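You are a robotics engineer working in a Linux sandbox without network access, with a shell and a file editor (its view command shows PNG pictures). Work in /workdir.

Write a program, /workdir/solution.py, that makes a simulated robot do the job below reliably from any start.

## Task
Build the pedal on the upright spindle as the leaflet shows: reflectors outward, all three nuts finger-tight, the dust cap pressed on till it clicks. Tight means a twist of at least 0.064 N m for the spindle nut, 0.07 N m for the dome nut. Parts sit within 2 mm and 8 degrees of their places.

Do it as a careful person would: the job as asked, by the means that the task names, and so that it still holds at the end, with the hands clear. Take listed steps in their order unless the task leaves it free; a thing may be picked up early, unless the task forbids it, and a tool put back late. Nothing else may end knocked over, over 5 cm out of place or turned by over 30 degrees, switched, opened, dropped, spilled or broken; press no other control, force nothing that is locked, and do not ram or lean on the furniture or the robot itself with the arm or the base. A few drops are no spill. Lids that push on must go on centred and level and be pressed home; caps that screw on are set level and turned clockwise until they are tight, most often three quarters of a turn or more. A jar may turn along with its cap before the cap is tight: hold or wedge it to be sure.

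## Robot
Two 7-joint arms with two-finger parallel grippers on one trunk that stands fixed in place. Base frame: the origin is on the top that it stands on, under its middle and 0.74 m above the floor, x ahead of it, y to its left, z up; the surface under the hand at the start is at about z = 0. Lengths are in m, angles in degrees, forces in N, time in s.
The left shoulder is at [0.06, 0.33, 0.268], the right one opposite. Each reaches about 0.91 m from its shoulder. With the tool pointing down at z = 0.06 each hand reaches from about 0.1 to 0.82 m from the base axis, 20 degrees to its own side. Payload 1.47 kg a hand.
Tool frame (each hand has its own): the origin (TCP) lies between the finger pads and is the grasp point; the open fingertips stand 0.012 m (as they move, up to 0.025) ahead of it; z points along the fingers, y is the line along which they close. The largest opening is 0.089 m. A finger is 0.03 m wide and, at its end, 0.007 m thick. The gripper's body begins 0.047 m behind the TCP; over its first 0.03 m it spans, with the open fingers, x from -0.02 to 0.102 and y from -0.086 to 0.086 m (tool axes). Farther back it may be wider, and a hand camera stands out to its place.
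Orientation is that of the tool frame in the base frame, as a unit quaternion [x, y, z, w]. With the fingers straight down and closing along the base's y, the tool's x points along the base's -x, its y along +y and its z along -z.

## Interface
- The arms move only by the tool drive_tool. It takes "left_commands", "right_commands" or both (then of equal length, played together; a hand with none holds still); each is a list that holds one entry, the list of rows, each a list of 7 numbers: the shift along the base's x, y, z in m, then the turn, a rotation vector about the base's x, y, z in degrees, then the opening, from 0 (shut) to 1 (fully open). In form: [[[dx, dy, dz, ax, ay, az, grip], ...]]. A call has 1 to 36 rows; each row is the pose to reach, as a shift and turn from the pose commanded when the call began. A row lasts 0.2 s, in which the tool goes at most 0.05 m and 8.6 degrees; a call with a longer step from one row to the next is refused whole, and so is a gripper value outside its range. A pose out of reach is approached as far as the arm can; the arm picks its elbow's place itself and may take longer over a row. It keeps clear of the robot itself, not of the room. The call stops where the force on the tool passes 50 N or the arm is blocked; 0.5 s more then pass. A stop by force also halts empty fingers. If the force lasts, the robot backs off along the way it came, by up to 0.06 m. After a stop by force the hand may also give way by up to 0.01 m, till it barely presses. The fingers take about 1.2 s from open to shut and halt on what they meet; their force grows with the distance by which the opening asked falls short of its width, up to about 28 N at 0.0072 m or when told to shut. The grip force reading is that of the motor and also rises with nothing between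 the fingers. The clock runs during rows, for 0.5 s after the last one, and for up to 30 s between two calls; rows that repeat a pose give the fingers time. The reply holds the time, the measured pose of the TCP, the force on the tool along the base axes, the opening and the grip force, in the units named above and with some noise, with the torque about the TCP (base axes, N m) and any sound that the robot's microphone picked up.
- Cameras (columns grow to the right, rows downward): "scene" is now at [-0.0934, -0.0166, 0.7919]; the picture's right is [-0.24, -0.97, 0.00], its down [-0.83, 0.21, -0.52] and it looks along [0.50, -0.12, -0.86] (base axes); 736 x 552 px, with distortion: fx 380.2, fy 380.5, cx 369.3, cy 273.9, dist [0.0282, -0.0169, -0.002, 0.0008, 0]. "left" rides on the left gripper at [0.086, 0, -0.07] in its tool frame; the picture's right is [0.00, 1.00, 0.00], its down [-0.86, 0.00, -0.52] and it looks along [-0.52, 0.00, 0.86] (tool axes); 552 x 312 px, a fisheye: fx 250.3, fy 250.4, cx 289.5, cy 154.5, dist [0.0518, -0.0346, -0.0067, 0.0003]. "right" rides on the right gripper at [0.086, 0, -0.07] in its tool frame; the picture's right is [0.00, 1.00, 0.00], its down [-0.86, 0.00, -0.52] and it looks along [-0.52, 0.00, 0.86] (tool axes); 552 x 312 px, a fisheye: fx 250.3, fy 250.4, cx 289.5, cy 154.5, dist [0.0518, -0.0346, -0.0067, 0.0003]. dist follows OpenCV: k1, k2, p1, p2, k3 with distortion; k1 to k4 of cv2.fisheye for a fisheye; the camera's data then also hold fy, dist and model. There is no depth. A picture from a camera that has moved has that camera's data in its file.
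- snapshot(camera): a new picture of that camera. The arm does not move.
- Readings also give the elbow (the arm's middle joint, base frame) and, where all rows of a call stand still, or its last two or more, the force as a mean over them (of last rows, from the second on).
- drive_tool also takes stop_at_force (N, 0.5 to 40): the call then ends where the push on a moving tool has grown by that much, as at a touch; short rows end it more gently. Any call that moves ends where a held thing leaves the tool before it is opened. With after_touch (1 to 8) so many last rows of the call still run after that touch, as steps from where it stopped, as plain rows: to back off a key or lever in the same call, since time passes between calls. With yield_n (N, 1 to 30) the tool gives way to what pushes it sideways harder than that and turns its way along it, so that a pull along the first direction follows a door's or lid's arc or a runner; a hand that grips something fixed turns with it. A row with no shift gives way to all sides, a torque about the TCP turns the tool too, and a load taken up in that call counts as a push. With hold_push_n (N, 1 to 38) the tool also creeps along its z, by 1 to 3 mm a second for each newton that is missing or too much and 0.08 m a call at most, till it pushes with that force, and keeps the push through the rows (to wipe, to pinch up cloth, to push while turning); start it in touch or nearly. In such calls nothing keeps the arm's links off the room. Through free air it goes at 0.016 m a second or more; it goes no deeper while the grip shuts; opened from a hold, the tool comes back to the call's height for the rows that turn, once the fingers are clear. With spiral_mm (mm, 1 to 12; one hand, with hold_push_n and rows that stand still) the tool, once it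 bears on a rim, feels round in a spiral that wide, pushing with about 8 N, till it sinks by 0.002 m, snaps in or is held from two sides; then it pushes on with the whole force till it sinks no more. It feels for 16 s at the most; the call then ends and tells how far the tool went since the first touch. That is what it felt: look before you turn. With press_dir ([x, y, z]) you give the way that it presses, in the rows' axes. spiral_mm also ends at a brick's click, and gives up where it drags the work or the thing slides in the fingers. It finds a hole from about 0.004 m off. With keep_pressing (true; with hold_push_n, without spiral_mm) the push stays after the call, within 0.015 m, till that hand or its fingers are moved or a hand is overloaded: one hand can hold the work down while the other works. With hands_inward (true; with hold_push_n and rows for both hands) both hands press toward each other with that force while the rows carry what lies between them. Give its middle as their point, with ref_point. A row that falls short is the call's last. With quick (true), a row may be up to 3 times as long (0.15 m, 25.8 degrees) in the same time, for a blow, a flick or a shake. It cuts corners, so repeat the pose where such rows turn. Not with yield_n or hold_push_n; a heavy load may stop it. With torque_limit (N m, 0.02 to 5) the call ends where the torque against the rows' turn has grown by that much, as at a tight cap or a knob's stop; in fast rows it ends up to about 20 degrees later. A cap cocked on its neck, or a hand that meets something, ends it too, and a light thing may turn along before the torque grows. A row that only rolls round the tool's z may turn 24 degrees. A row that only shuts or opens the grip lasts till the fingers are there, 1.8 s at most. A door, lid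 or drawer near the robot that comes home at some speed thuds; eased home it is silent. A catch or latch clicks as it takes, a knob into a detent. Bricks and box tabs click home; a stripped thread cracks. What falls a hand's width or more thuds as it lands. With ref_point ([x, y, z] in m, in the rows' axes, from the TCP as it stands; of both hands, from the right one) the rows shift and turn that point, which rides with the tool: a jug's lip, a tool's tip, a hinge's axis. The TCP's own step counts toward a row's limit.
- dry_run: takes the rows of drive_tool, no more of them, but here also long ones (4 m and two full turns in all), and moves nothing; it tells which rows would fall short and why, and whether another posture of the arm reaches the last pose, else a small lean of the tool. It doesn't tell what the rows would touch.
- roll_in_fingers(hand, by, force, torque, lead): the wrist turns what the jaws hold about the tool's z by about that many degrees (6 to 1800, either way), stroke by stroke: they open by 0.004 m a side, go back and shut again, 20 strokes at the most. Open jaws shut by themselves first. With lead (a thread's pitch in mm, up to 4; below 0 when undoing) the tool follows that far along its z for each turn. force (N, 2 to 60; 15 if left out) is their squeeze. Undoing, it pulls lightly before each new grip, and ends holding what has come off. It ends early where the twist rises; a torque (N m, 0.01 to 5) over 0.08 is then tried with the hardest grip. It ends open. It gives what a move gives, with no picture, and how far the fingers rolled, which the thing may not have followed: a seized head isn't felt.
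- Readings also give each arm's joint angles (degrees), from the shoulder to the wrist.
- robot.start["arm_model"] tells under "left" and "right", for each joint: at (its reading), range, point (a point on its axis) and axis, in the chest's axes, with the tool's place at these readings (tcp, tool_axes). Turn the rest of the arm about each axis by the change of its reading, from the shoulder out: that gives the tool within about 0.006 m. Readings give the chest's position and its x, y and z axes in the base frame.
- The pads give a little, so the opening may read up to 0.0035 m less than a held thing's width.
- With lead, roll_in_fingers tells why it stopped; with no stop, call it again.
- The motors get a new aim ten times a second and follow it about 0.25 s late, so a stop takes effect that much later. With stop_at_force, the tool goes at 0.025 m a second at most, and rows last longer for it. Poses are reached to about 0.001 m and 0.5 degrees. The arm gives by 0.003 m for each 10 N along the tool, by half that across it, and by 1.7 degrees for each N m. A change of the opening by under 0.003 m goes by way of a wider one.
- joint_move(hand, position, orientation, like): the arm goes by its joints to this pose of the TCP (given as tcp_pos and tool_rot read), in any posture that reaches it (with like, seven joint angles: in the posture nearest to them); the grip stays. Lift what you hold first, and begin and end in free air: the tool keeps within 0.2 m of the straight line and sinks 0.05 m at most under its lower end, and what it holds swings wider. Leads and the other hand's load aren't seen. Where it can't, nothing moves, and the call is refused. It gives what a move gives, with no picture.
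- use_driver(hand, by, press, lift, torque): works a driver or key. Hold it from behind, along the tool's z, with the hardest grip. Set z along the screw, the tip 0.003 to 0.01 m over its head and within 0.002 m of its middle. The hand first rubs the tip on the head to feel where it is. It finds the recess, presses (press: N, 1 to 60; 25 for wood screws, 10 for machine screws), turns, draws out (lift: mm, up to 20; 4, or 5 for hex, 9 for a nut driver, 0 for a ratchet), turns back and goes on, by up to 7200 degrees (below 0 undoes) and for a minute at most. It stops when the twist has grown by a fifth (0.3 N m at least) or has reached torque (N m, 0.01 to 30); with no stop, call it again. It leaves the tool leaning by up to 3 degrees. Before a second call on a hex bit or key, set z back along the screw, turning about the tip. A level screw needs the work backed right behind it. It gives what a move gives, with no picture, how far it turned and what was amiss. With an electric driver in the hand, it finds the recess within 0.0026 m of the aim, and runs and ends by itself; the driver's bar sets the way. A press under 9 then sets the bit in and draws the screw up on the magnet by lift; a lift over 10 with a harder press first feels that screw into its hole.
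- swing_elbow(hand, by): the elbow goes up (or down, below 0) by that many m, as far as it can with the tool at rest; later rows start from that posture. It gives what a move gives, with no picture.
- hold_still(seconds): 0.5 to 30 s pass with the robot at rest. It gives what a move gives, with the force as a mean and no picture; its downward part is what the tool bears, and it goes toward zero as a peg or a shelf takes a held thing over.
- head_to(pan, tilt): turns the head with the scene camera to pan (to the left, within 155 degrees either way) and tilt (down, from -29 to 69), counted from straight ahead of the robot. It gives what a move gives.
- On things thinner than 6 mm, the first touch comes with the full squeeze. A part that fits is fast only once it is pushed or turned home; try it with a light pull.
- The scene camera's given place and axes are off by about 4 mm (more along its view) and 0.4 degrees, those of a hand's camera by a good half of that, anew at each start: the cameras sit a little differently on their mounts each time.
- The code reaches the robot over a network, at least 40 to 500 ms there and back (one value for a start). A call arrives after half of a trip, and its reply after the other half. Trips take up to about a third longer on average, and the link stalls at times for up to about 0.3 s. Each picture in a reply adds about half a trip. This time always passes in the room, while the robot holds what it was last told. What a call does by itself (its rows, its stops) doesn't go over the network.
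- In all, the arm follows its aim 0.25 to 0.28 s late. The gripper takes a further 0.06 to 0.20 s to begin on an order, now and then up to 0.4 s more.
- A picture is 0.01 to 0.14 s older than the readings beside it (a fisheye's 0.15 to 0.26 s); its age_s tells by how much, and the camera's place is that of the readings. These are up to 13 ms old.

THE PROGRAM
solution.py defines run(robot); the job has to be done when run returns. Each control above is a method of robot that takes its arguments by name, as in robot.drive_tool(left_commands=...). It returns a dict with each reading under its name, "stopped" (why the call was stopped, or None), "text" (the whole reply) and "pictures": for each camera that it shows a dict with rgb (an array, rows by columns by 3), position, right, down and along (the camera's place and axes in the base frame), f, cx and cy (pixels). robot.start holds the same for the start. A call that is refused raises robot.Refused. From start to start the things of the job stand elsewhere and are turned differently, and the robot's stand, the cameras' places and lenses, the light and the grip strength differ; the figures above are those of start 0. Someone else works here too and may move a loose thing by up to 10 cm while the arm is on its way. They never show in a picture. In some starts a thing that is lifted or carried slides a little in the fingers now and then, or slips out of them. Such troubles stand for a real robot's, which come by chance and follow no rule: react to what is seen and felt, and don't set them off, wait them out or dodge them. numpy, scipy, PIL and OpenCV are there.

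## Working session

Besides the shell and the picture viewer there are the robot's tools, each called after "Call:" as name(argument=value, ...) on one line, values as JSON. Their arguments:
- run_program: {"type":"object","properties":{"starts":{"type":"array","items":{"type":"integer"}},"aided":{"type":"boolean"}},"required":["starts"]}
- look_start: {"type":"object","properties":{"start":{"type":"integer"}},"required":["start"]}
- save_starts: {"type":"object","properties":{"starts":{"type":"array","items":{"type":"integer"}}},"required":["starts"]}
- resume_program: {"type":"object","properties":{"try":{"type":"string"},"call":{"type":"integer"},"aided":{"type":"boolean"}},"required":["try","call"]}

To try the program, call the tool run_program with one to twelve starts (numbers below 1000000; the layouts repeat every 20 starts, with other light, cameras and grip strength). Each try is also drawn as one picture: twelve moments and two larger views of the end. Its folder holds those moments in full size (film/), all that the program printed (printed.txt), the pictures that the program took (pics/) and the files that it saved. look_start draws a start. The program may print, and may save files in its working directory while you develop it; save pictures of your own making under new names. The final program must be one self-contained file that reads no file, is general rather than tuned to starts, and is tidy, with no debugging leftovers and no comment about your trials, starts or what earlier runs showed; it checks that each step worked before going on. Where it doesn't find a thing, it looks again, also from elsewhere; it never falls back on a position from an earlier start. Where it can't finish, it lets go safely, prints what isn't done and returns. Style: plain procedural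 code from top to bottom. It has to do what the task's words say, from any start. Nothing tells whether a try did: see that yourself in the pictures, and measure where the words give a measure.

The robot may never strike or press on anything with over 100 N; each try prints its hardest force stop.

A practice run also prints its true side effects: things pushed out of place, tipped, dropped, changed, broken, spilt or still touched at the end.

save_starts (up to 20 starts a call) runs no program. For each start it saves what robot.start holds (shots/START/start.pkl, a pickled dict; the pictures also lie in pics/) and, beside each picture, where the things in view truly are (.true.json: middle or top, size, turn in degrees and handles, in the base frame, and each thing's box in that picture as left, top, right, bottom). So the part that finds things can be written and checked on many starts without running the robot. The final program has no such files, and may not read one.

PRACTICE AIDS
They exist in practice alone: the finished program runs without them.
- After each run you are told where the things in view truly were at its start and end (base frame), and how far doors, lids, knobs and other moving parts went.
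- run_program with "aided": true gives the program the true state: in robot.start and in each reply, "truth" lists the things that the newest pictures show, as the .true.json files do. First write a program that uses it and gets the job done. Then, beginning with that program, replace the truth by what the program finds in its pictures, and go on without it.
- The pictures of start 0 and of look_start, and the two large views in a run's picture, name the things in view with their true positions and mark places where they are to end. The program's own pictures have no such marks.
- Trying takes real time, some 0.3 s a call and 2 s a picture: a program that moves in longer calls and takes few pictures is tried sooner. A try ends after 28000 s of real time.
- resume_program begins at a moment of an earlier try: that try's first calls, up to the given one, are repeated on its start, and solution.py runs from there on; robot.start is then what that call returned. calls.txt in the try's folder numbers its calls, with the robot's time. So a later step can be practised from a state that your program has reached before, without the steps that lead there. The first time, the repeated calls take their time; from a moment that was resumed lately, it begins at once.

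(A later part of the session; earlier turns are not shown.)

```bash
cd /workdir; cat src/e_room.py src/f_hand.py
```

```text
# ---------------------------------------------------------------- what is in the way

MAP_LOW, MAP_HIGH = np.array([-100, -900]), np.array([800, 500])
MAP_SIZE = ((MAP_HIGH - MAP_LOW) / MAP_STEP).astype(int)
MARGINS = (0, 2, 4, 6, 10, 14)


def cells(points):
    """The height maps' cells under the points, as an index."""
    return tuple(np.round((points[..., :2] - MAP_LOW) / MAP_STEP).astype(int).clip(0, MAP_SIZE - 1).T)


def widened(heights, margin):
    size = 2 * int(margin / MAP_STEP) + 1
    return cv2.dilate(heights, cv2.getStructuringElement(cv2.MORPH_ELLIPSE, (size, size)))


def known_things(without=None):
    return ([(STAND, room.stand)] + [(LEAFLET, pose) for pose in room.leaflets] + built_things()
            + [(shape, pose) for shape, pose, owner in room.holders if owner is not without]
            + [(part.kind.shape, part.pose) for part in room.parts if part is not without])


def heights_of(things):
    """A map of how high the things stand over each cell."""
    heights = np.zeros(MAP_SIZE, np.float32)
    for shape, pose in things:
        rows, columns = cells(apply(pose, shape.corners))
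        low, high = np.array([rows.min(), columns.min()]).clip(1) - 1, np.minimum([rows.max() + 2, columns.max() + 2], MAP_SIZE)
        spots = plane(MAP_LOW + low * MAP_STEP, MAP_LOW + high * MAP_STEP, MAP_STEP, 0)
        window = heights[low[0]:high[0], low[1]:high[1]]
        for planes in solids_at(shape, pose):
            slope = np.where(np.abs(planes[:, 2]) < 1e-6, 1e-6, planes[:, 2])
            crossing = -(spots @ planes[:, :3].T + planes[:, 3] - np.hypot(planes[:, 0], planes[:, 1])) / slope
            top, bottom = crossing[..., slope > 0].min(-1), crossing[..., slope < 0].max(-1)
            np.maximum(window, np.where(top >= bottom, top, 0), out=window)
    return heights


def map_boards(views):
    """The boards are of a warmer wood than the table."""
    colour, _ = colour_map(views, MAP_LOW, MAP_HIGH, BOARD_TOP - 1)
    warm = cv2.morphologyEx(np.uint8(colour[..., 1] > 0.12), cv2.MORPH_OPEN, np.ones((7, 7), np.uint8))
    return np.float32(ndimage.binary_fill_holes(warm)) * np.float32(BOARD_TOP)


def map_clutter(views):
    """How high unknown things may stand: up to where no view sees the wood through them."""
    evidence = []
    for view in views:
        known = np.zeros(view.open_sight.shape, np.uint8)
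        for shape, pose in known_things():
            pixels = project(view, apply(pose, shape.edges[:, 0]))
            if sample(view.open_sight, pixels).any():
                cv2.fillConvexPoly(known, cv2.convexHull(np.round(pixels).astype(np.int32)), 1)
        telling = view.open_sight * (1 - cv2.dilate(known, np.ones((5, 5), np.uint8)))
        evidence.append(np.stack([telling, telling * ~is_wood(view.colour)], -1))
    spots = np.float32(plane(MAP_LOW, MAP_HIGH, 2 * MAP_STEP, 0))
    heights = np.zeros(spots.shape[:2], np.float32)
    maybe = np.ones(heights.shape, bool)
    for z in range(4, 200, 8):
        points = spots[maybe] + np.float32(UP * z)
        telling, against = sum(sample(image, project(view, points)) for view, image in zip(views, evidence)).T
        heights[maybe] = np.where((telling > 1.5) & (against > 0.85 * telling), z + 6, heights[maybe])
        if z > 25:
            maybe = widened(heights, 8) > z - 30
    return np.kron(heights, np.ones((2, 2), np.float32))


def load_points(opening):
    """Points all over the hand and what it holds, in the tool frame."""
    points = hand_points(round(opening))
    if arm.held:
        points = np.vstack([points, apply(arm.held.in_hand, arm.held.kind.shape.edges[:, 0])])
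    return points


def obstacles(without=None):
    """Height maps of the known and of the unknown things, widened by each of the margins."""
    known = np.maximum(room.boards, heights_of(known_things(without)))
    return [[widened(heights, margin) for margin in MARGINS] for heights in (known, room.clutter)]


def clearances(maps, points):
    """By how many of the margins the points clear the known and the unknown things; 0 where they meet them."""
    under = cells(points)
    return [sum(bool(np.all(points[:, 2] > heights[under] + 0.4)) for heights in stack) for stack in maps]


def lift_needed(maps, pose, opening):
    points = apply(pose, load_points(opening))
    under = cells(points)
    return max(0.0, np.max(np.maximum(maps[0][-1][under], maps[1][-1][under]) + (20 if arm.held else 12) - points[:, 2]))


def hover(maps, pose, opening):
    """The pose, raised till the hand is well clear of everything."""
    return shift(z=lift_needed(maps, pose, opening)) @ pose


def route(maps, goal):
    """Up, across at a height that clears everything, and down to the goal."""
    height = max(arm.aim[2, 3], goal[2, 3])
    start, end = (shift(z=height - pose[2, 3]) @ pose for pose in (arm.aim, goal))
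    across = [start] + way_across(start, end)
    lift = shift(z=max(lift_needed(maps, pose, grip_gap()) for pose in across))
    return between(arm.aim, lift @ start) + [lift @ pose for pose in across[1:]] + between(lift @ end, goal)


def grip_gap():
    return gap() if arm.held else arm.opening


def reachable(maps, goal):
    poses = route(maps, goal)
    poses = poses[::-int(np.ceil(len(poses) / MAX_ROWS))][::-1]
    reply = arm.robot.dry_run(right_commands=[rows_for(arm.aim, poses, [arm.opening] * len(poses))])
    return "right hand would fall short" not in reply


def travel(goal):
    stop = drive(route(obstacles(), goal))
    if stop == FELL_SHORT:
        stop = drive(route(obstacles(), goal))
    if stop:
        raise Trouble(stop)


def is_alike(pose, other):
    return np.linalg.norm(pose[:3, 3] - other[:3, 3]) < 16 and np.linalg.norm(turn_between(pose, other)) < 10


def wrist_cost(pose):
    """Grows with the wrist's way to the pose, and steeply near the ends of its range."""
    roll = wrist_roll_at(pose)
    return abs(roll - arm.reading["right_joint angles"][6]) / 180 + max(0.0, abs(roll) - 150) / 6


# ---------------------------------------------------------------- looking round

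SURVEY = [(400, -150, -15), (400, 50, 0), (220, 50, 0), (230, -130, 0), (240, -150, 180), (240, 50, 180), (420, 50, 180),
          (420, -150, 180), (420, -350, 180), (280, -340, 180), (250, -550, 180), (420, -550, 180), (400, -350, 30),
          (400, -550, 10), (230, -550, 0)]
SECOND_SURVEY = [(330, -450, 90), (480, -250, 90), (330, -250, -90), (480, -50, -90), (330, -50, 90), (180, -50, -90),
                 (330, 130, -90), (480, 130, 0), (180, -480, 90), (480, -450, -90)]
SURVEY_HEIGHT = 300.0
SEARCH_LOW, SEARCH_HIGH = np.array([-30, -700]), np.array([600, 220])


def views_from_above(places):
    """Views from a height that clears everything on the table."""
    views = []
    for x, y, yaw in places:
        rise(max(0.0, SURVEY_HEIGHT - arm.aim[2, 3]))
        drive(way_across(arm.aim, hand_pose([x, y, SURVEY_HEIGHT], yaw)))
        views.append(look())
    return views


def views_round_stand():
    """Near views from all sides, with the hand leaning to and fro."""
    views = []
    first = bearing(room.stand[:3, 3] - arm.base) + 30
    for k in range(6):
        yaw = first + 60 * k
        point = room.stand[:3, 3] + UP * (175, 210)[k % 2] + heading(yaw + 90) * (30, -30, 0)[k % 3]
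        lean = (-12, 18)[k % 2]
        travel(hover(obstacles(), hand_pose(point + heading(yaw) * 1.5 * lean, yaw, lean), arm.opening))
        views.append(look())
    return views


def survey():
    """Finds the stand, calibrates the camera on it, and maps the parts and all else on the table."""
    room.boards = room.clutter = np.zeros(MAP_SIZE, np.float32)
    views = views_from_above(SURVEY)
    learn_table_colour(views)
    room.stand = find_stand(views, SEARCH_LOW, SEARCH_HIGH)
    if room.stand is None:
        views += views_from_above(SECOND_SURVEY)
        room.stand = find_stand(views, SEARCH_LOW, SEARCH_HIGH)
    if room.stand is None:
        raise Trouble("the stand with the spindle was not found")
    room.leaflets = find_leaflets(views, np.array([100, -1100]), np.array([800, 700]))
    views += views_round_stand()
    room.pedal = room.stand = calibrate(views, room.stand)
    find_parts(views, SEARCH_LOW, SEARCH_HIGH, KINDS.values())
    for part in room.parts:
        if part.rest.holder and abs(part.pose[2, 3] - part.rest.holder) < 1:
            shape = REFLECTOR_HOLDER if part.kind.shape is REFLECTOR else PEG
            room.holders.append((shape, shift(z=-part.pose[2, 3]) @ part.pose, part))
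    room.boards, room.clutter = map_boards(views), map_clutter(views)


def views_of(point, count, height):
    """Views of a point from several sides, with the hand at least that height over it."""
    maps = obstacles()
    hiding = [planes for shape, pose in known_things() if distance_to(solids_at(shape, pose), np.array([point]))[0] > 4
              for planes in solids_at(shape, pose)]
    options = []
    for yaw, (back, lean) in product(range(0, 360, 20), ((0, 0), (35, 0), (-30, 15))):
        pose = hover(maps, hand_pose(point + UP * height - heading(yaw) * back, yaw, lean), grip_gap())
        hidden = hidden_by(hiding, np.array([point]), apply(pose, [86, 0, -70]))[0]
        options.append(((pose[2, 3] - point[2]) / 50 + 4 * hidden + abs(back) / 70, pose))
    views = []
    for _ in range(count + 14):
        if len(views) == count or not options:
            break
        pose = options.pop(int(np.argmin([cost + wrist_cost(pose) for cost, pose in options])))[1]
        if reachable(maps, pose):
            travel(pose)
            views.append(look())
        near = 55 if views and is_alike(views[-1].tool, pose) else 5
        options = [(cost + (abs(wrap(hand_yaw(other) - hand_yaw(pose))) < near) * (5 if near > 5 else 0.5), other)
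                   for cost, other in options]
    if not views:
        raise Trouble("the hand finds no place to look from")
    return views


def search(sort, around):
    """Looks for a missing part near a place, then over the whole table; returns it."""
    before = list(room.parts)
    for places in (None, SURVEY, SECOND_SURVEY):
        if places:
            find_parts(views_from_above(places), SEARCH_LOW, SEARCH_HIGH, [sort])
        elif around is not None:
            views = views_of(np.array([*around[:2], 10.0]), 5, 190)
            find_parts(views, around[:2] - 150, around[:2] + 150, [sort])
        for part in room.parts:
            if not any(part is old for old in before):
                return part
    raise Trouble(f"a {sort.name} was not found")


# ---------------------------------------------------------------- picking up and putting down

FINGER_ROOM = 9.0


def grips_for(part, holds):
    """Pairs of hold and hand pose, raised where the fingertips would meet the ground."""
    ground = part.pose @ inverse(part.rest.pose)
    floor = min(ground[2, 3], BOARD_TOP)
    for way in holds:
        tip = tip_length(way.width)
        for yaw, lean, offset in product(way.yaws, way.leans, way.offsets):
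            pose = ground @ turn(z=yaw) @ hand_pose([way.ahead, 0, way.height], 0, lean) @ shift(-offset, 0, way.depth - tip)
            short = max(0.0, floor + 0.8 - apply(pose, [(-16, 0, tip), (16, 0, tip)])[:, 2].min())
            if short < way.depth - 0.7:
                yield SimpleNamespace(pose=shift(z=short) @ pose, width=way.width, tip=way.tip, on_ground=short > 0,
                                      point=np.array([offset, 0, tip - way.depth]),
                                      cost=abs(lean - way.leans[0]) / 15 + abs(offset - way.offsets[0]) / 30)


def safest(maps, options, opening, least):
    """Of the options, each with a pose and a cost, the best one that is clear of things and within reach."""
    ranked = []
    for option in options:
        known, unknown = clearances(maps, apply(option.pose, load_points(opening(option))))
        if known >= least and unknown >= least - 1:
            ranked.append((option.cost + wrist_cost(option.pose) - known - 0.7 * unknown, len(ranked), option))
    refused = []
    for _, _, option in sorted(ranked):
        if len(refused) < 12 and not any(is_alike(option.pose, pose) for pose in refused):
            if reachable(obstacles(), option.pose):
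                return option
            refused.append(option.pose)
    return None


def best_grip(part, holds, least, failed):
    options = [grip for grip in grips_for(part, holds) if not any(is_alike(grip.pose, pose) for pose in failed)]
    return safest(obstacles(without=part), options, lambda grip: grip.width + FINGER_ROOM, least)


def forget(part):
    room.parts = [other for other in room.parts if other is not part]


def look_closely(part):
    """Measures how the part rests from near views; returns the views, or None if it isn't there any more."""
    middle = middle_of(part)
    top = apply(part.pose, part.kind.shape.corners)[:, 2].max()
    views = views_of(np.array([*middle[:2], top - 1]), 3, 60)
    angle = bearing((part.pose @ inverse(part.rest.pose))[:3, 0])
    best = max((examine(views, part.kind, way, middle[:2], angle, 4) for way in part.kind.rests), key=lambda seen: seen.match)
    if best.match < 0.55:
        return None
    part.rest, part.pose, part.match = best.rest, best.pose, best.match
    room.clutter = np.where(widened(heights_of([(part.kind.shape, part.pose)]), 6) > 0, np.float32(0), room.clutter)
    return views


def pick(part, grip, views):
    """Takes the part and lifts it clear."""
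    set_opening(grip.width + FINGER_ROOM)
    travel(hover(obstacles(), grip.pose, arm.opening))
    view = look()
    seen = refit(views + [view], part.kind.shape, part.pose, reaches=(2.5, 1.5, 1.2),
                 lean=2 if part.kind.shape is REFLECTOR else 0.01)
    if edge_match([view], part.kind.shape, seen)[0] < 0.25 * part.kind.usual_match:
        raise Trouble(f"the {part.kind.name} is not where it was")
    goal, part.pose = (seen @ inverse(part.pose) if part.rest.period else shift(*(seen - part.pose)[:3, 3])) @ grip.pose, seen
    go(shift(z=arm.aim[2, 3] - goal[2, 3]) @ goal)
    if feel_down(arm.aim[2, 3] - goal[2, 3] - 2.5, 5, 5):
        rise(40)
        raise Trouble(f"a finger met something beside the {part.kind.name}")
    settle(shift(z=1.5 * grip.on_ground) @ goal, grip.point, 0.6)
    if grip.on_ground and feel_down(5, 2, 0.5):
        rise(0.5)
    empty = set_opening(0)
    if empty or not -4 < gap() - grip.width < 2.5:
        set_opening(grip.width + FINGER_ROOM)
        rise(40)
        raise Trouble(f"the fingers missed the {part.kind.name}")
    drift = inverse(measured()) @ goal
    along, _, down = apply(drift, grip.point) - grip.point
    pitch = turn_between(np.eye(4), drift)[1]
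    part.in_hand = shift(along, 0, down) @ about(grip.point, turn(y=pitch)) @ inverse(goal) @ part.pose
    part.grip, part.gap, arm.held = grip, gap(), part
    forget(part)
    rise(12, 4)
    go(hover(obstacles(), arm.aim, gap()))
    see_held(look())


def see_held(view):
    """Measures how the held part sits in the fingers; a large change is put down to a slide along them."""
    part = arm.held
    shape, point = part.kind.shape, part.grip.point

    def fitted(held, spreads):
        pose = fit([view], shape, lambda x, y, z, *spin: view.tool @ shift(x, y, z) @ about(point, turn(*spin)) @ held,
                   spreads, (2.5, 1.5, 1.2))
        return edge_match([view], shape, pose)[0], pose

    match, pose = fitted(part.in_hand, [0.15, 0.15, 0.15, 0.2, 0.3, 0.5])
    pitches = np.arange(-15, 16, 1.5) if height_of(part.kind) > 30 else [0]
    tilted = [view.tool @ about(point, turn(y=pitch)) @ part.in_hand for pitch in pitches]
    rough = best_match([view], shape, tilted, -np.outer(np.arange(-2, min(22, height_of(part.kind) + 1), 0.5), UP))[1]
    slid_match, slid = fitted(inverse(view.tool) @ rough, [0.5, 0.3, 1, 0.3, 1, 0.5])
    if slid_match > 1.2 * match + 0.05:
        match, pose = slid_match, slid
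    if match > 0.15:
        part.in_hand = inverse(view.tool) @ pose
    return match


def let_go():
    """Opens the fingers a little; returns the part that they held."""
    part, arm.held = arm.held, None
    part.pose = measured() @ part.in_hand
    set_opening(part.grip.width + FINGER_ROOM)
    return part


def free_spots(maps):
    """Spots of bare table with much room round them, well within reach and away from the spindle."""
    room_round = ndimage.distance_transform_edt(np.maximum(maps[0][0], maps[1][0]) < 1) * MAP_STEP
    spots = plane(MAP_LOW, MAP_HIGH, MAP_STEP, 0)
    reach = np.linalg.norm(spots - arm.base, axis=-1)
    fair = ((reach > 190) & (reach < 520) & (spots[..., 0] > 130) & (spots[..., 0] < 480) & (spots[..., 1] > -560)
            & (spots[..., 1] < 90) & (np.linalg.norm(spots - room.stand[:3, 3], axis=-1) > 100))
    return [(size, spots[tuple(cell)]) for size, cell, _ in peaks([np.minimum(room_round, 90) * fair], 20, 12, 6)]


def put_down(tip=0.0):
    """Sets the held part on a free spot, with the hand's lean changed by tip; returns the spot."""
    maps = obstacles()
    lean = hand_lean(arm.held.grip.pose) + tip
    middle = apply(arm.held.in_hand, arm.held.kind.shape.corners.mean(0))
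    options = []
    for (size, spot), yaw in product(free_spots(maps), range(0, 360, 30)):
        pose = hand_pose([0, 0, 0], yaw, lean)
        lowest = apply(pose, load_points(gap()))[:, 2].min()
        pose[:3, 3] = *(spot - apply(pose, middle))[:2], 4 - lowest
        options.append(SimpleNamespace(pose=pose, spot=spot, cost=-size / 20))
    place = safest(maps, options, lambda option: gap() + FINGER_ROOM, 1)
    if place is None:
        raise Trouble("there is no free spot on the table")
    travel(hover(maps, place.pose, gap()))
    see_held(look())
    lowest = apply(arm.aim, load_points(gap()))[:, 2].min()
    if not feel_down(lowest - 4, 4, 3):
        feel_down(10, 2.5, 0.6)
    part = let_go()
    room.parts.append(part)
    go(hover(obstacles(), arm.aim, arm.opening), 15)
    forget(part)
    return place.spot


def handle(sort, wanted, part=None, offset=0):
    """Brings a part of that sort upright into the hand if it is wanted, or else onto a free spot."""
    around, failed = None, []
    for _ in range(9):
        if part is None:
            part = next((other for other in room.parts if other.kind is sort and wanted), None) or search(sort, around)
        views, around = look_closely(part), middle_of(part)
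        if views:
            upright = part.rest is sort.rests[0]
            main = part.rest.holds if wanted or not upright else []
            main = [SimpleNamespace(**{**vars(way), "offsets": (offset,)}) for way in main] if upright else main
            grip = final = best_grip(part, main, 2, failed)
            grip = grip or best_grip(part, part.rest.spare_holds, 2, failed)
            if grip is None:
                grip = final = best_grip(part, main, 1, failed)
                grip = grip or best_grip(part, part.rest.spare_holds, 1, failed)
            if grip is None:
                raise Trouble(f"the hand can't get at the {sort.name}")
            try:
                pick(part, grip, views)
            except Dropped:
                raise
            except Trouble as why:
                print(f"Trying again: {why}.")
                failed += [grip.pose] if "met something" in str(why) else []
                arm.held = None
                continue
            if wanted and upright and final:
                return part
            around = put_down(grip.tip)
        forget(part)
        part = search(sort, around)
        if views and not wanted:
            return part
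    raise Trouble(f"the {sort.name} could not be picked up")


def fetch(name, offset=0):
    return handle(KINDS[name], True, offset=offset)


def clear_round_spindle():
    """Moves away the parts that the pedal or the hand at work on it would meet."""
    for part in list(room.parts):
        corners = apply(part.pose, part.kind.shape.corners) - room.stand[:3, 3]
        near = np.hypot(corners[:, 0], corners[:, 1]).min() < (62 if corners[:, 2].max() > 30 else 52)
        if near and not any(owner is part for _, _, owner in room.holders):
            handle(part.kind, False, part)
```

```bash
cd /workdir; cat src/c_shapes.py src/d_find.py
```

```text
# ---------------------------------------------------------------- shapes

def ring(diameter, z, x=0.0, y=0.0, corners=32):
    angles = np.arange(corners) * 2 * np.pi / corners
    return np.c_[x + diameter / 2 * np.cos(angles), y + diameter / 2 * np.sin(angles), np.full(corners, z)]


def cylinder(diameter, foot, top, x=0.0, y=0.0, corners=32):
    return np.vstack([ring(diameter, foot, x, y, corners), ring(diameter, top, x, y, corners)])


def hexagon(across_flats, foot, top, x=0.0, y=0.0):
    """A hexagonal prism with two flats facing along y."""
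    return cylinder(across_flats / np.cos(np.pi / 6), foot, top, x, y, 6)


def block(length, width, foot, top, x=0.0, y=0.0, chamfer=0.0):
    corners = [(length / 2 - chamfer, width / 2), (length / 2, width / 2 - chamfer)]
    return np.array([(x + i * a, y + j * b, z) for a, b in corners for i in (-1, 1) for j in (-1, 1)
                     for z in (foot, top)])


def edge_samples(start, end, normal, other_normal, spacing):
    """Rows of point, direction and the normals of the two faces that meet along the edge."""
    length = np.linalg.norm(end - start)
    count = max(1, round(length / spacing))
    return [(start + (end - start) * (k + 0.5) / count, (end - start) / length, normal, other_normal)
            for k in range(count)]


def make_shape(pieces, marks=(), spacing=2.5):
    """A shape from convex pieces, each given by its corners, and closed lines drawn on upper (+1) or lower (-1) faces."""
    hulls = [ConvexHull(piece) for piece in pieces]
    solids = [np.unique(np.round(hull.equations, 5), axis=0) for hull in hulls]
    edges = []
    for hull, solid in zip(hulls, solids):
        own = []
        for face, neighbours in enumerate(hull.neighbors):
            for other in neighbours[neighbours > face]:
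                normals = hull.equations[[face, other], :3]
                if normals[0] @ normals[1] < 0.9999:
                    ends = hull.points[np.intersect1d(hull.simplices[face], hull.simplices[other])]
                    own += edge_samples(*ends, *normals, spacing)
        own = np.array(own)
        edges.append(own[distance_to([other for other in solids if other is not solid], own[:, 0]) > 0.05])
    for line, facing in marks:
        edges += [np.array(edge_samples(start, end, facing * UP, facing * UP, spacing))
                  for start, end in zip(line, np.roll(line, -1, 0))]
    return SimpleNamespace(edges=np.vstack(edges), solids=solids, corners=np.vstack(pieces))


def distance_to(solids, points):
    """How far the points are outside the nearest solid (at least; below zero inside of it)."""
    nearest = np.full(len(points), 1e3)
    for planes in solids:
        nearest = np.minimum(nearest, (points @ planes[:, :3].T + planes[:, 3]).max(1))
    return nearest


def solids_at(shape, pose):
    return [planes @ inverse(pose) for planes in shape.solids]


def joined(things):
    """One shape from pairs of shape and pose."""
    edges = [shape.edges @ pose[:3, :3].T + np.outer([1, 0, 0, 0], pose[:3, 3]) for shape, pose in things]
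    return SimpleNamespace(edges=np.vstack(edges), solids=[planes for thing in things for planes in solids_at(*thing)],
                           corners=np.vstack([apply(pose, shape.corners) for shape, pose in things]))


def hidden_by(solids, points, eye_point):
    hidden = np.zeros(len(points), bool)
    for planes in solids:
        outside = points @ planes[:, :3].T + planes[:, 3] + 0.15
        rate = (eye_point - points) @ planes[:, :3].T + 1e-9
        crossing = -outside / rate
        hidden |= np.where(rate > 0, crossing, 1.0).min(1) > np.where(rate < 0, crossing, 0.0).max(1).clip(0)
    return hidden


ROD_RADIUS, SPINDLE_TOP, BOARD_TOP, STAND_TOP = 29.0, 131.0, 10.0, 6.0
SLOT = np.array([(12, 6.5), (10.3, 6.5), (10.3, 8.3), (6.6, 8.3), (6.6, -8.3), (10.3, -8.3), (10.3, -6.5), (12, -6.5)])

STAND_FITTINGS = ([block(29.7, 37.3, STAND_TOP, 22.3), cylinder(7.8, 22.3, SPINDLE_TOP - 1, corners=24), cylinder(17.8, 33, 36.2)]
                  + [hexagon(9.7, STAND_TOP, 10.3, x, y) for x in (-25, 25) for y in (-35, 35)])
STAND = make_shape([block(70, 90, 0, STAND_TOP)] + STAND_FITTINGS, spacing=4)
STAND_DETAIL = make_shape(STAND_FITTINGS, spacing=2)
STAND_DETAIL.edges = STAND_DETAIL.edges[STAND_DETAIL.edges[:, 0, 2] > 9.9]
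LEAFLET = make_shape([np.array([(x, y, z) for x, z in ((0, 0), (134, 265), (193, 0)) for y in (-210, 210)], float)],
                     spacing=8)
LEAFLET.edges = LEAFLET.edges[LEAFLET.edges[:, 0, 0] < 0.506 * LEAFLET.edges[:, 0, 2] + 1]
LARGE_BEARING = make_shape([cylinder(22, 0, 6)], [(ring(d, z), side) for d in (10, 13.4, 18.8)
                                                  for z, side in ((6, 1), (0, -1))])
SMALL_BEARING = make_shape([cylinder(16, 0, 5, corners=24)], [(ring(8.2, z, corners=20), side)
                                                              for z, side in ((5, 1), (0, -1))])
WASHER = make_shape([cylinder(15, 0, 1.8, corners=24)], [(ring(8.4, z, corners=20), side)
                                                         for z, side in ((1.8, 1), (0, -1))])
SPINDLE_NUT = make_shape([hexagon(13, 0, 6.5)], [(ring(8.4, z, corners=20), side)
                                                 for z, side in ((6.5, 1), (0, -1))], spacing=1.5)
BARREL = make_shape([block(86, 29, 8, 10.5, chamfer=1.5), cylinder(21, 10.5, 83.5), cylinder(26, 0, 8)]
                    + [cylinder(5, 10.5, 81.5, x, corners=16) for x in (-ROD_RADIUS, ROD_RADIUS)],
                    [(ring(16.5, 83.5), 1)], spacing=3.5)
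TREAD = make_shape([block(18.6, 24, 0, 62, -2.7), block(5.4, 3.7, 0, 62, 9.3, 10.15), block(5.4, 3.7, 0, 62, 9.3, -10.15),
                    block(1.7, 1.8, 0, 62, 11.15, 7.4), block(1.7, 1.8, 0, 62, 11.15, -7.4)],
                   [(ring(6, z, corners=12), side) for z, side in ((62, 1), (0, -1))])
REFLECTOR = make_shape([block(3, 16, 0, 61)])
END_PLATE = make_shape([block(86, 29, 0, 2.5, chamfer=1.5)],
                       [(line, side) for z, side in ((2.5, 1), (0, -1))
                        for line in (ring(22, z), ring(5.9, z, -ROD_RADIUS, corners=12), ring(5.9, z, ROD_RADIUS, corners=12))],
                       spacing=3.5)
DOME_NUT = make_shape([hexagon(11, 0, 8.5), np.vstack([ring(10.4 * np.cos(a), 8.5 + 4.7 * np.sin(a), corners=16)
                                                       for a in (0, 0.45, 0.9, 1.35)])],
                      [(ring(5, 0, corners=10), -1)], spacing=1.8)
DUST_CAP = make_shape([np.vstack([cylinder(25, 0, 18), ring(14, 19.5)])], [(ring(21, 0), -1)])
PEG = make_shape([cylinder(12, 0, 27, corners=8)])
REFLECTOR_HOLDER = make_shape([block(10, 24, 0, 19)])


# ---------------------------------------------------------------- fitting shapes to pictures

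def seen_edges(view, shape, pose, blockers=()):
    """The shape's edge samples that the view can show: their numbers, pixels, normals and whether on the outline."""
    camera_point = apply(inverse(pose), eye(view))
    points, along, first, second = shape.edges.transpose(1, 0, 2)
    facing = [((camera_point - points) * normal).sum(1) > 0 for normal in (first, second)]
    bend = (first * second).sum(1)
    outline = facing[0] != facing[1]
    numbers = np.flatnonzero(outline | (facing[0] & facing[1] & ((bend < 0.6) | (bend > 0.99995))))
    numbers = numbers[~hidden_by(shape.solids, points[numbers], camera_point)]
    placed = apply(pose, points[numbers])
    pixels = project(view, placed)
    way = project(view, apply(pose, points[numbers] + 0.1 * along[numbers])) - pixels
    normals = way[:, ::-1] * [1, -1] / (np.linalg.norm(way, axis=1, keepdims=True) + 1e-9)
    keep = (sample(view.open_sight, pixels) > 0.99) & ~hidden_by(blockers, placed, eye(view))
    return numbers[keep], pixels[keep], normals[keep], outline[numbers[keep]]


def nearest_edges(view, pixels, normals, reach):
    """How far along each normal the clearest edge within reach lies, and its contrast."""
    steps = np.arange(-reach - 1, reach + 1.01, 0.25)
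    lines = pixels[:, None] + normals[:, None] * steps[:, None]
    beside = 0.8 * normals[:, None, ::-1] * [1, -1]
    profile = sum(sample(view.light, lines + k * beside, cv2.INTER_CUBIC) for k in (-1, 0, 1)) / 3
    gain = 68 / (np.abs(profile[..., 0]).mean(1, keepdims=True) + 0.02) ** 0.55
    slope, steps = np.linalg.norm(profile[:, 4:] - profile[:, :-4], axis=2) * gain, steps[3:-3]
    before, here, after = slope[:, :-2], slope[:, 1:-1], slope[:, 2:]
    peaks = here * (here >= before) * (here >= after)
    best = np.arange(len(pixels)), (peaks * np.exp(-(steps / reach) ** 2)).argmax(1)
    bend = np.minimum(before[best] - 2 * here[best] + after[best], -1e-6)
    return steps[best[1]] + 0.125 * np.clip((before[best] - after[best]) / bend, -2, 2), peaks[best]


def fit(views, shape, placed, spreads, reaches=(4, 2.5, 1.5, 1.2), blockers=()):
    """The pose placed(*values) whose edges meet the pictures' edges; spreads tell how far values may be from zero."""
    values = np.zeros(len(spreads))
    for reach in reaches:
        pose, found = placed(*values), []
        for view in views:
            numbers, pixels, normals, outline = seen_edges(view, shape, pose, blockers)
            if len(numbers) > 3:
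                offsets, contrast = nearest_edges(view, pixels, normals, reach)
                weights = np.sqrt(np.clip(contrast - 2.5, 0, 20) / 20) * np.where(outline, 1.0, 0.6)
                found.append((view, shape.edges[numbers, 0], pixels + normals * offsets[:, None], normals * weights[:, None]))
        if not found:
            break

        def misses(trial):
            pose = placed(*trial)
            return np.concatenate([((project(view, apply(pose, points)) - targets) * normals).sum(1)
                                   for view, points, targets, normals in found])

        now = misses(values)
        slopes = np.array([(misses(values + 0.01 * unit) - now) / 0.01 for unit in np.eye(len(values))]).T
        prior, change = (0.5 / np.array(spreads)) ** 2, np.zeros(len(values))
        for _ in range(15):
            trusted = slopes.T / (1 + ((now + slopes @ change) / max(0.3, reach / 5)) ** 2)
            change = -np.linalg.solve(trusted @ slopes + np.diag(prior), trusted @ now + prior * values)
        values = values + change
    return placed(*values)


def edge_match(views, shape, pose, moves=np.zeros((1, 3)), blockers=()):
    """How well the pictures' edges follow the shape's, from about 0 to 1, with the pose shifted by each of the moves."""
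    total, count = np.zeros(len(moves)), 8.0
    for view in views:
        numbers, pixels, normals, outline = seen_edges(view, shape, pose, blockers)
        if len(numbers) > 3:
            points = apply(pose, shape.edges[numbers, 0])
            weights = np.where(outline, 1.0, 0.5)
            doubled = np.c_[normals[:, 0] ** 2 - normals[:, 1] ** 2, 2 * normals[:, 0] * normals[:, 1]]
            if np.abs(moves).max() < 6:
                slopes = project(view, points + np.eye(3)[:, None]) - pixels
                moved = np.float32(moves) @ np.float32(slopes).reshape(3, -1) + np.float32(pixels).ravel()
            else:
                moved = project(view, points + moves[:, None])
            grain = sample(view.grain, moved.reshape(-1, 2)).reshape(len(moves), -1)
            total += grain @ np.float32(doubled * weights[:, None]).ravel()
            count += weights.sum()
    return total / count


# ---------------------------------------------------------------- the parts

# A tone is what sets a part off from the wood, as weights of lightness, warmth and greenness, and the
# lowest and highest that these three can be on the part.
BLACK = (-1.6, 0, 0), (-2.0, -0.3, -0.03), (-0.3, 0.05, 0.03)
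GUNMETAL = (-1.6, 0, 0), (-1.0, -0.2, -0.03), (-0.3, 0.3, 0.03)
STEEL = (0, -6, 0), (-0.45, -0.3, -0.035), (0.5, 0.1, 0.02)
RED_SEAL = (0, 0, -12), (-0.5, -0.1, -0.13), (0.2, 0.3, -0.03)
BRASS = (0, 0, 9), (-0.4, 0.2, 0.04), (0.3, 0.7, 0.2)
AMBER = (0, 2.2, 0), (-0.7, 0.4, -0.03), (0.2, 1.6, 0.2)


def hold(height, depth, width, yaws, offsets=(0,), leans=(0,), ahead=0.0, tip=0.0):
    """Ways to grip a resting part: the point of it at height and ahead lies that deep between the pads and off
    their middle by an offset; tip is the change of lean that stands the part up."""
    return SimpleNamespace(height=height, depth=depth, width=width, yaws=yaws, offsets=offsets, leans=leans,
                           ahead=ahead, tip=tip)


def any_hold(height, depth, width, yaws):
    return hold(height, depth, width, yaws, (0, -7, 7, -12, 12), (0, -15, 15, -30, 30))


def rest(pose, height, footprint, period, holds, spare_holds=(), holder=None):
    """One way for a part to rest: its pose on the ground, and the height and size of the section that is looked for.

    period is the turn after which it looks the same (0 if round). holds are for fitting it or standing it up,
    spare_holds only for moving it to a free place. holder is the height of its foot on its own holder.
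    """
    spare_holds = [*spare_holds, any_hold(holds[0].height, holds[0].depth, holds[0].width, holds[0].yaws)]
    return SimpleNamespace(pose=pose, height=height, footprint=footprint, period=period, holds=holds,
                           spare_holds=spare_holds, holder=holder)


def lying(length, height, roll=0.0):
    """On its side, with its top toward x."""
    return shift(-length / 2, 0, height) @ turn(y=90) @ turn(z=roll)


def kind(name, shape, tone, usual_match, rests, count=1):
    return SimpleNamespace(name=name, shape=shape, tone=tone, usual_match=usual_match, rests=rests, count=count)


UPRIGHT = np.eye(4)
ALL_ROUND, ON_FLATS, ACROSS, ALONG = range(0, 360, 15), range(0, 360, 60), (0, 180), (90, 270)
KINDS = {entry.name: entry for entry in [
    kind("end plate", END_PLATE, STEEL, 0.8, [rest(UPRIGHT, 2.5, (86, 29), 180, [hold(2.5, 4.7, 29, ACROSS)], holder=18)]),
    kind("barrel", BARREL, STEEL, 0.55, [rest(UPRIGHT, 10.5, (86, 29), 180, [hold(68, 17, 21, ACROSS)])]),
    kind("tread", TREAD, BLACK, 0.55, [
        rest(UPRIGHT, 45, (24, 24), 360, [hold(52, 11, 24, ACROSS)], [any_hold(52, 11, 24, ALONG)]),
        rest(lying(62, 12), 14, (62, 24), 180, [hold(15, 10, 24, ACROSS, (-3,), (50, 45, 55), ahead=18, tip=-90)],
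             [any_hold(15, 10, 62, ALONG)])], count=2),
    kind("dust cap", DUST_CAP, BLACK, 0.75, [rest(UPRIGHT, 10, (22, 22), 0, [hold(13, 6.5, 25, ALL_ROUND)])]),
    kind("reflector", REFLECTOR, AMBER, 0.42, [rest(UPRIGHT, 40, (6, 16), 180, [hold(54, 7, 3, ALONG)], holder=10)], count=2),
    kind("small bearing", SMALL_BEARING, RED_SEAL, 0.45,
         [rest(UPRIGHT, 5, (14, 14), 0, [hold(5, 3.1, 16, ALL_ROUND)], holder=22)]),
    kind("large bearing", LARGE_BEARING, RED_SEAL, 0.37,
         [rest(UPRIGHT, 6, (19, 19), 0, [hold(6, 5.5, 22, ALL_ROUND)], holder=22)]),
    kind("washer", WASHER, BRASS, 0.52, [rest(UPRIGHT, 2, (13, 13), 0, [hold(1.8, 3.3, 15, ALL_ROUND)], holder=22)]),
    kind("spindle nut", SPINDLE_NUT, GUNMETAL, 0.53, [rest(UPRIGHT, 5, (13, 13), 60, [hold(6, 5, 13, ON_FLATS)], holder=22)]),
    kind("dome nut", DOME_NUT, STEEL, 0.32, [
        rest(UPRIGHT, 8, (10, 10), 60, [hold(6, 3.5, 11, ON_FLATS)]),
        rest(lying(13, 5.5, 30), 7, (10, 10), 360, [hold(6, 3.5, 12.7, (0,), (-12,), (58,), tip=-63),
                                                    hold(6, 4, 12.7, (180,), (-12,), tip=60)],
             [any_hold(6, 3.5, 12.7, ACROSS)])], count=2)]}

# parts are those found on the table; built are those on the spindle, whose seats are in the frame of the pedal.
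room = SimpleNamespace(stand=None, pedal=None, leaflets=[], holders=[], parts=[], built=[], boards=None, clutter=None)


# ---------------------------------------------------------------- finding things

MAP_STEP = 2.0
MAP_LEVELS = np.array([3, 9, 19, 26, 50])


def leaflet_solids():
    return [planes for pose in room.leaflets for planes in solids_at(LEAFLET, pose)]


def colour_map(views, low, high, z, step=MAP_STEP):
    """The colour that the views agree on at each spot of a level plane, and the number of views that see the spot.

    The tints are the middle ones; the lightness is one of the lightest, so that tall dark things don't smear.
    """
    spots = np.float32(plane(low, high, step, z))
    coarse = spots[::4, ::4]
    colours, seen = [], []
    for view in views:
        pixels = project(view, spots)
        blocked = hidden_by(leaflet_solids(), coarse.reshape(-1, 3), eye(view)).reshape(coarse.shape[:2])
        blocked = np.kron(blocked, np.ones((4, 4), bool))[:spots.shape[0], :spots.shape[1]]
        seen.append((sample(view.open_sight, pixels) > 0.99) & ~blocked)
        colours.append(np.where(seen[-1][..., None], sample(view.colour, pixels), np.inf))
    count = np.sum(seen, 0)
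    ranks = np.round((count[..., None] - 1).clip(0) * [0.85, 0.5, 0.5]).astype(int)
    agreed = np.take_along_axis(np.sort(colours, 0), ranks[None], 0)[0]
    return np.where(count[..., None] > 0, agreed, 0).astype(np.float32), count


def is_wood(colour):
    return (colour[..., 0] > -0.6) & (colour[..., 1] > -0.05) & (colour[..., 1] < 0.45) & (np.abs(colour[..., 2]) < 0.04)


def is_blue(colour):
    return colour[..., 1] < -0.35


def mean_over(image, mask):
    return cv2.filter2D(image, -1, np.float32(mask / mask.sum()))


def turned_axes(reach, step, angle):
    """Coordinates along and across a direction, on a square of cells."""
    x, y = np.mgrid[-int(reach / step):int(reach / step) + 1, -int(reach / step):int(reach / step) + 1] * step
    cosine, sine, _ = heading(angle)
    return x * cosine + y * sine, y * cosine - x * sine


def peaks(responses, spacing, least, most):
    """The best responses of a stack that lie apart: the value, cell and layer of each."""
    best, found = np.max(responses, 0), []
    while len(found) < most and best.max() > least:
        cell = np.array(np.unravel_index(best.argmax(), best.shape))
        found.append((best.max(), cell, np.argmax([layer[tuple(cell)] for layer in responses])))
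        best[tuple(map(slice, (cell - spacing).clip(0), cell + spacing + 1))] = 0
    return found


def likely_spots(colour, usable, tone, footprint, most):
    """Places and turns at which a rectangle has the tone and stands out on all sides from the wood or the stand."""
    length, width = footprint
    weights, lowest, highest = map(np.float32, tone)
    colour = np.where(is_blue(colour)[..., None], np.float32(0), colour)
    strength = np.maximum(colour @ weights, 0.3 * colour @ weights)
    in_tone = np.exp(-np.maximum(lowest - colour, colour - highest).clip(0) @ np.float32([5, 12, 60]))
    ground = np.float32(is_wood(colour))
    turns = np.arange(0, 180, 10) if length != width else [0]
    responses = []
    for angle in turns:
        along, across = turned_axes(np.hypot(length, width) / 2 + 9, MAP_STEP, angle)
        beyond_end, beyond_side = np.abs(along) - length / 2, np.abs(across) - width / 2
        outside = np.maximum(beyond_end, beyond_side)
        band = (outside > 2) & (outside < 8)
        sides = [band & (beyond_end >= beyond_side) & (along * sign > 0) for sign in (-1, 1)]
        sides += [band & (beyond_end < beyond_side) & (across * sign > 0) for sign in (-1, 1)]
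        around = [mean_over(strength, side) for side in sides]
        contrast = mean_over(strength, outside < 0) - (np.max(around, 0) + np.mean(around, 0)) / 2
        responses.append(np.tanh(2 * contrast) * mean_over(in_tone, outside < 0) * (0.15 + mean_over(ground, band)) * usable)
    return [(score, cell * MAP_STEP, turns[layer])
            for score, cell, layer in peaks(responses, max(4, int(0.7 * width / MAP_STEP)), 0.08, most)]


def nearest_views(views, point, count):
    """The nearest views that have the point in open sight."""
    point = np.array([point], float)
    showing = [view for view in views if sample(view.open_sight, project(view, point))[0] > 0.99
               and not hidden_by(leaflet_solids(), point, eye(view))[0]]
    return sorted(showing, key=lambda view: np.linalg.norm(eye(view) - point))[:count]


def level_moves(reach, step):
    return plane((-reach, -reach), (reach + 0.1, reach + 0.1), step, 0).reshape(-1, 3)


def best_match(views, shape, poses, moves, blockers=()):
    scores = [edge_match(views, shape, pose, moves, blockers) for pose in poses]
    which, move = np.unravel_index(np.argmax(scores), np.shape(scores))
    return scores[which][move], shift(*moves[move]) @ poses[which]


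def find_stand(views, low, high):
    """The blue plate with a spindle on it, or None."""
    colour, count = colour_map(views, low, high, STAND_TOP)
    blue = np.float32(is_blue(colour) & (count > 1))
    turns = np.arange(-90, 90, 5)
    responses = []
    for angle in turns:
        along, across = turned_axes(70, MAP_STEP, angle)
        outside = np.maximum(np.abs(along) - 35, np.abs(across) - 45)
        responses.append(mean_over(blue, outside < 0) - mean_over(blue, (outside > 0) & (outside < 8)))
    found = []
    for _, cell, layer in peaks(responses, 25, 0.3, 3):
        spot = shift(*(low + cell * MAP_STEP))
        found.append(best_match(nearest_views(views, spot[:3, 3], 8), STAND,
                                [spot @ turn(z=turns[layer] + more) for more in (-8, -4, 0, 4, 8)], level_moves(12, 1.5)))
    score, pose = max(found, key=lambda entry: entry[0], default=(0, None))
    return pose if score > 0.13 else None


def move_camera(views, error):
    camera.offset = camera.offset + error
    for view in views:
        view.pose = shift(*-error) @ view.pose


def calibrate(views, stand):
    """Fits the errors of the camera's given place along with the stand, whose heights are known; returns its pose."""
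    terms = np.vstack([np.c_[np.eye(3)[:, :2], view.tool[:3, :3]] for view in views])
    steady = np.linalg.lstsq(terms, np.concatenate([(view.pose - view.tool)[:3, 3] for view in views]), None)[0]
    move_camera(views, np.array([*steady[:2], 0]))
    for shape, reaches in ((STAND, (6, 4, 3, 2)), (STAND_DETAIL, (2, 1.5, 1.2))):
        mount, before = camera.mount, stand

        def placed(x, y, z, yaw, *error):
            camera.mount = mount @ shift(*error[:3]) @ turn(*error[3:])
            return shift(x, y, z) @ before @ turn(z=yaw)

        stand = fit(views, shape, placed, [9, 9, 1, 5, 4, 4, 4, 0.5, 0.5, 0.5], reaches)
    move_camera(views, UP * stand[2, 3])
    for view in views:
        develop(view)
    return shift(z=-stand[2, 3]) @ stand


def find_leaflets(views, low, high):
    """The leaning cards, by the long straight edge where their paper meets the table."""
    step = 4.0
    colour, count = colour_map(views, low, high, 0, step)
    paper = np.float32(np.where(count > 0, (colour[..., 1] < -0.05) & (colour[..., 0] > -0.4), 0.4))
    turns = np.arange(-30, 31, 2)
    responses = []
    for angle in turns:
        behind, along = turned_axes(240, step, angle)
        within, beside = np.abs(along) < 210, (np.abs(along) > 210) & (np.abs(along) < 234)
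        responses.append(mean_over(paper, within & (behind > 0) & (behind < 16))
                         - mean_over(paper, within & (behind < 0) & (behind > -16))
                         - 0.3 * mean_over(paper, beside & (behind > 0) & (behind < 16)))
    poses = []
    for _, cell, layer in peaks(responses, np.array([40, 75]), 0.35, 5):
        rough = shift(*(low + cell * step)) @ turn(z=turns[layer])
        _, rough = best_match(views, LEAFLET, [rough], plane((-4, -60), (5, 61), 2, 0).reshape(-1, 3) @ rough[:3, :3].T)
        poses.append(fit(views, LEAFLET, lambda x, y, yaw: rough @ shift(x, y) @ turn(z=yaw), [20, 20, 5], (6, 4, 2)))
    return [pose for pose in poses if edge_match(views, LEAFLET, pose)[0] > 0.4]


def refit(views, shape, pose, blockers=(), reaches=(2.5, 1.5, 1.2), rise=0.01, lean=0.01):
    """The pose slid and turned on its ground to fit the pictures best; rise and lean tell how far it may do these."""
    middle = apply(pose, shape.corners.mean(0))
    return fit(views, shape, lambda x, y, z, *spin: shift(x, y, z) @ about(middle, turn(*spin)) @ pose,
               [5, 5, rise, lean, lean, 15], reaches, blockers)


def height_of(sort):
    return sort.shape.corners[:, 2].max()


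def middle_of(part):
    return apply(part.pose, (part.kind.shape.corners.min(0) + part.kind.shape.corners.max(0)) / 2)


def grounds_at(spot, way):
    """The heights on which a part may rest there."""
    on_stand = np.all(np.abs(apply(inverse(room.stand), [*spot, 0])[:2]) < (42, 52))
    return ([STAND_TOP, 0.0] if on_stand else [0.0, BOARD_TOP]) + ([way.holder] if way.holder else [])


def examine(views, sort, way, spot, angle, reach=5):
    """The part of that sort, resting that way, that fits best near the spot; a long one lies near the angle."""
    views = nearest_views(views, [*spot, (way.holder or 0) + way.height], 7)
    turns = np.arange(0, 90 if way.period == 360 else max(way.period, 1), 15)
    if way.footprint[0] > 50:
        turns = angle + np.array([-8, 0, 8])
    rough = [best_match(views, sort.shape, [shift(*spot, ground) @ turn(z=yaw) @ way.pose for yaw in turns],
                        level_moves(reach, reach / 4)) for ground in grounds_at(spot, way)]
    least = max(0.2 * sort.usual_match, 0.6 * max(match for match, _ in rough))
    poses = [refit(views, sort.shape, pose) for match, pose in rough if match > least] or [rough[0][1]]
    match, pose = best_match(views, sort.shape, poses, np.zeros((1, 3)))
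    if way.period == 360 and match > least:
        flips = [pose @ inverse(way.pose) @ turn(z=yaw) @ way.pose for yaw in (0, 90, 180, 270)]
        pose = refit(views, sort.shape, best_match(views, sort.shape, flips, level_moves(1.2, 0.6))[1], reaches=(1.5, 1.2))
    return SimpleNamespace(kind=sort, rest=way, pose=pose, match=edge_match(views, sort.shape, pose)[0] / sort.usual_match)


def proposals(views, sort, low, high, maps):
    """Where parts of that sort may be within an area, the likeliest first; maps keeps the area's colour maps."""
    spots = []
    for way in sort.rests:
        grounds = (0, STAND_TOP, BOARD_TOP, way.holder or 0)
        for level in {MAP_LEVELS[np.abs(MAP_LEVELS - ground - way.height).argmin()] for ground in grounds}:
            if level not in maps:
                maps[level] = colour_map(views, low, high, level)
            colour, count = maps[level]
            spots += [(tone, way, low + spot, angle)
                      for tone, spot, angle in likely_spots(colour, count > 1, sort.tone, way.footprint, 12)]
    return sorted(spots, key=lambda entry: -entry[0])[:16 * sort.count]


def is_taken(point, parts):
    """Whether the point lies on one of the parts, on the stand's fittings or on what is built."""
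    things = [(part.kind.shape, part.pose) for part in parts] + [(STAND_DETAIL, room.stand)] + built_things()
    return distance_to([planes for thing in things for planes in solids_at(*thing)], np.array([point]))[0] < 3.5


def built_things():
    return [(part.kind.shape, room.pedal @ part.seat) for part in room.built]


def find_parts(views, low, high, sorts):
    """Adds the missing parts of these sorts that the views show within an area to the room's list."""
    maps = {}
    for sort in sorts:
        missing = sort.count - sum(part.kind is sort for part in room.parts + room.built)
        found = []
        for tone, way, spot, angle in proposals(views, sort, low, high, maps) if missing else ():
            sure = [part for part in found if part.match > 0.8]
            if len(sure) >= missing and tone < 0.9 * min(part.tone for part in sure):
                break
            if not is_taken([*spot, (way.holder or 0) + way.height], room.parts + sure):
                found.append(examine(views, sort, way, spot, angle))
                found[-1].tone = tone
        for part in sorted(found, key=lambda part: -part.match * part.tone):
            if missing and part.match > 0.5 and not is_taken(middle_of(part), room.parts):
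                room.parts.append(part)
                missing -= 1
```

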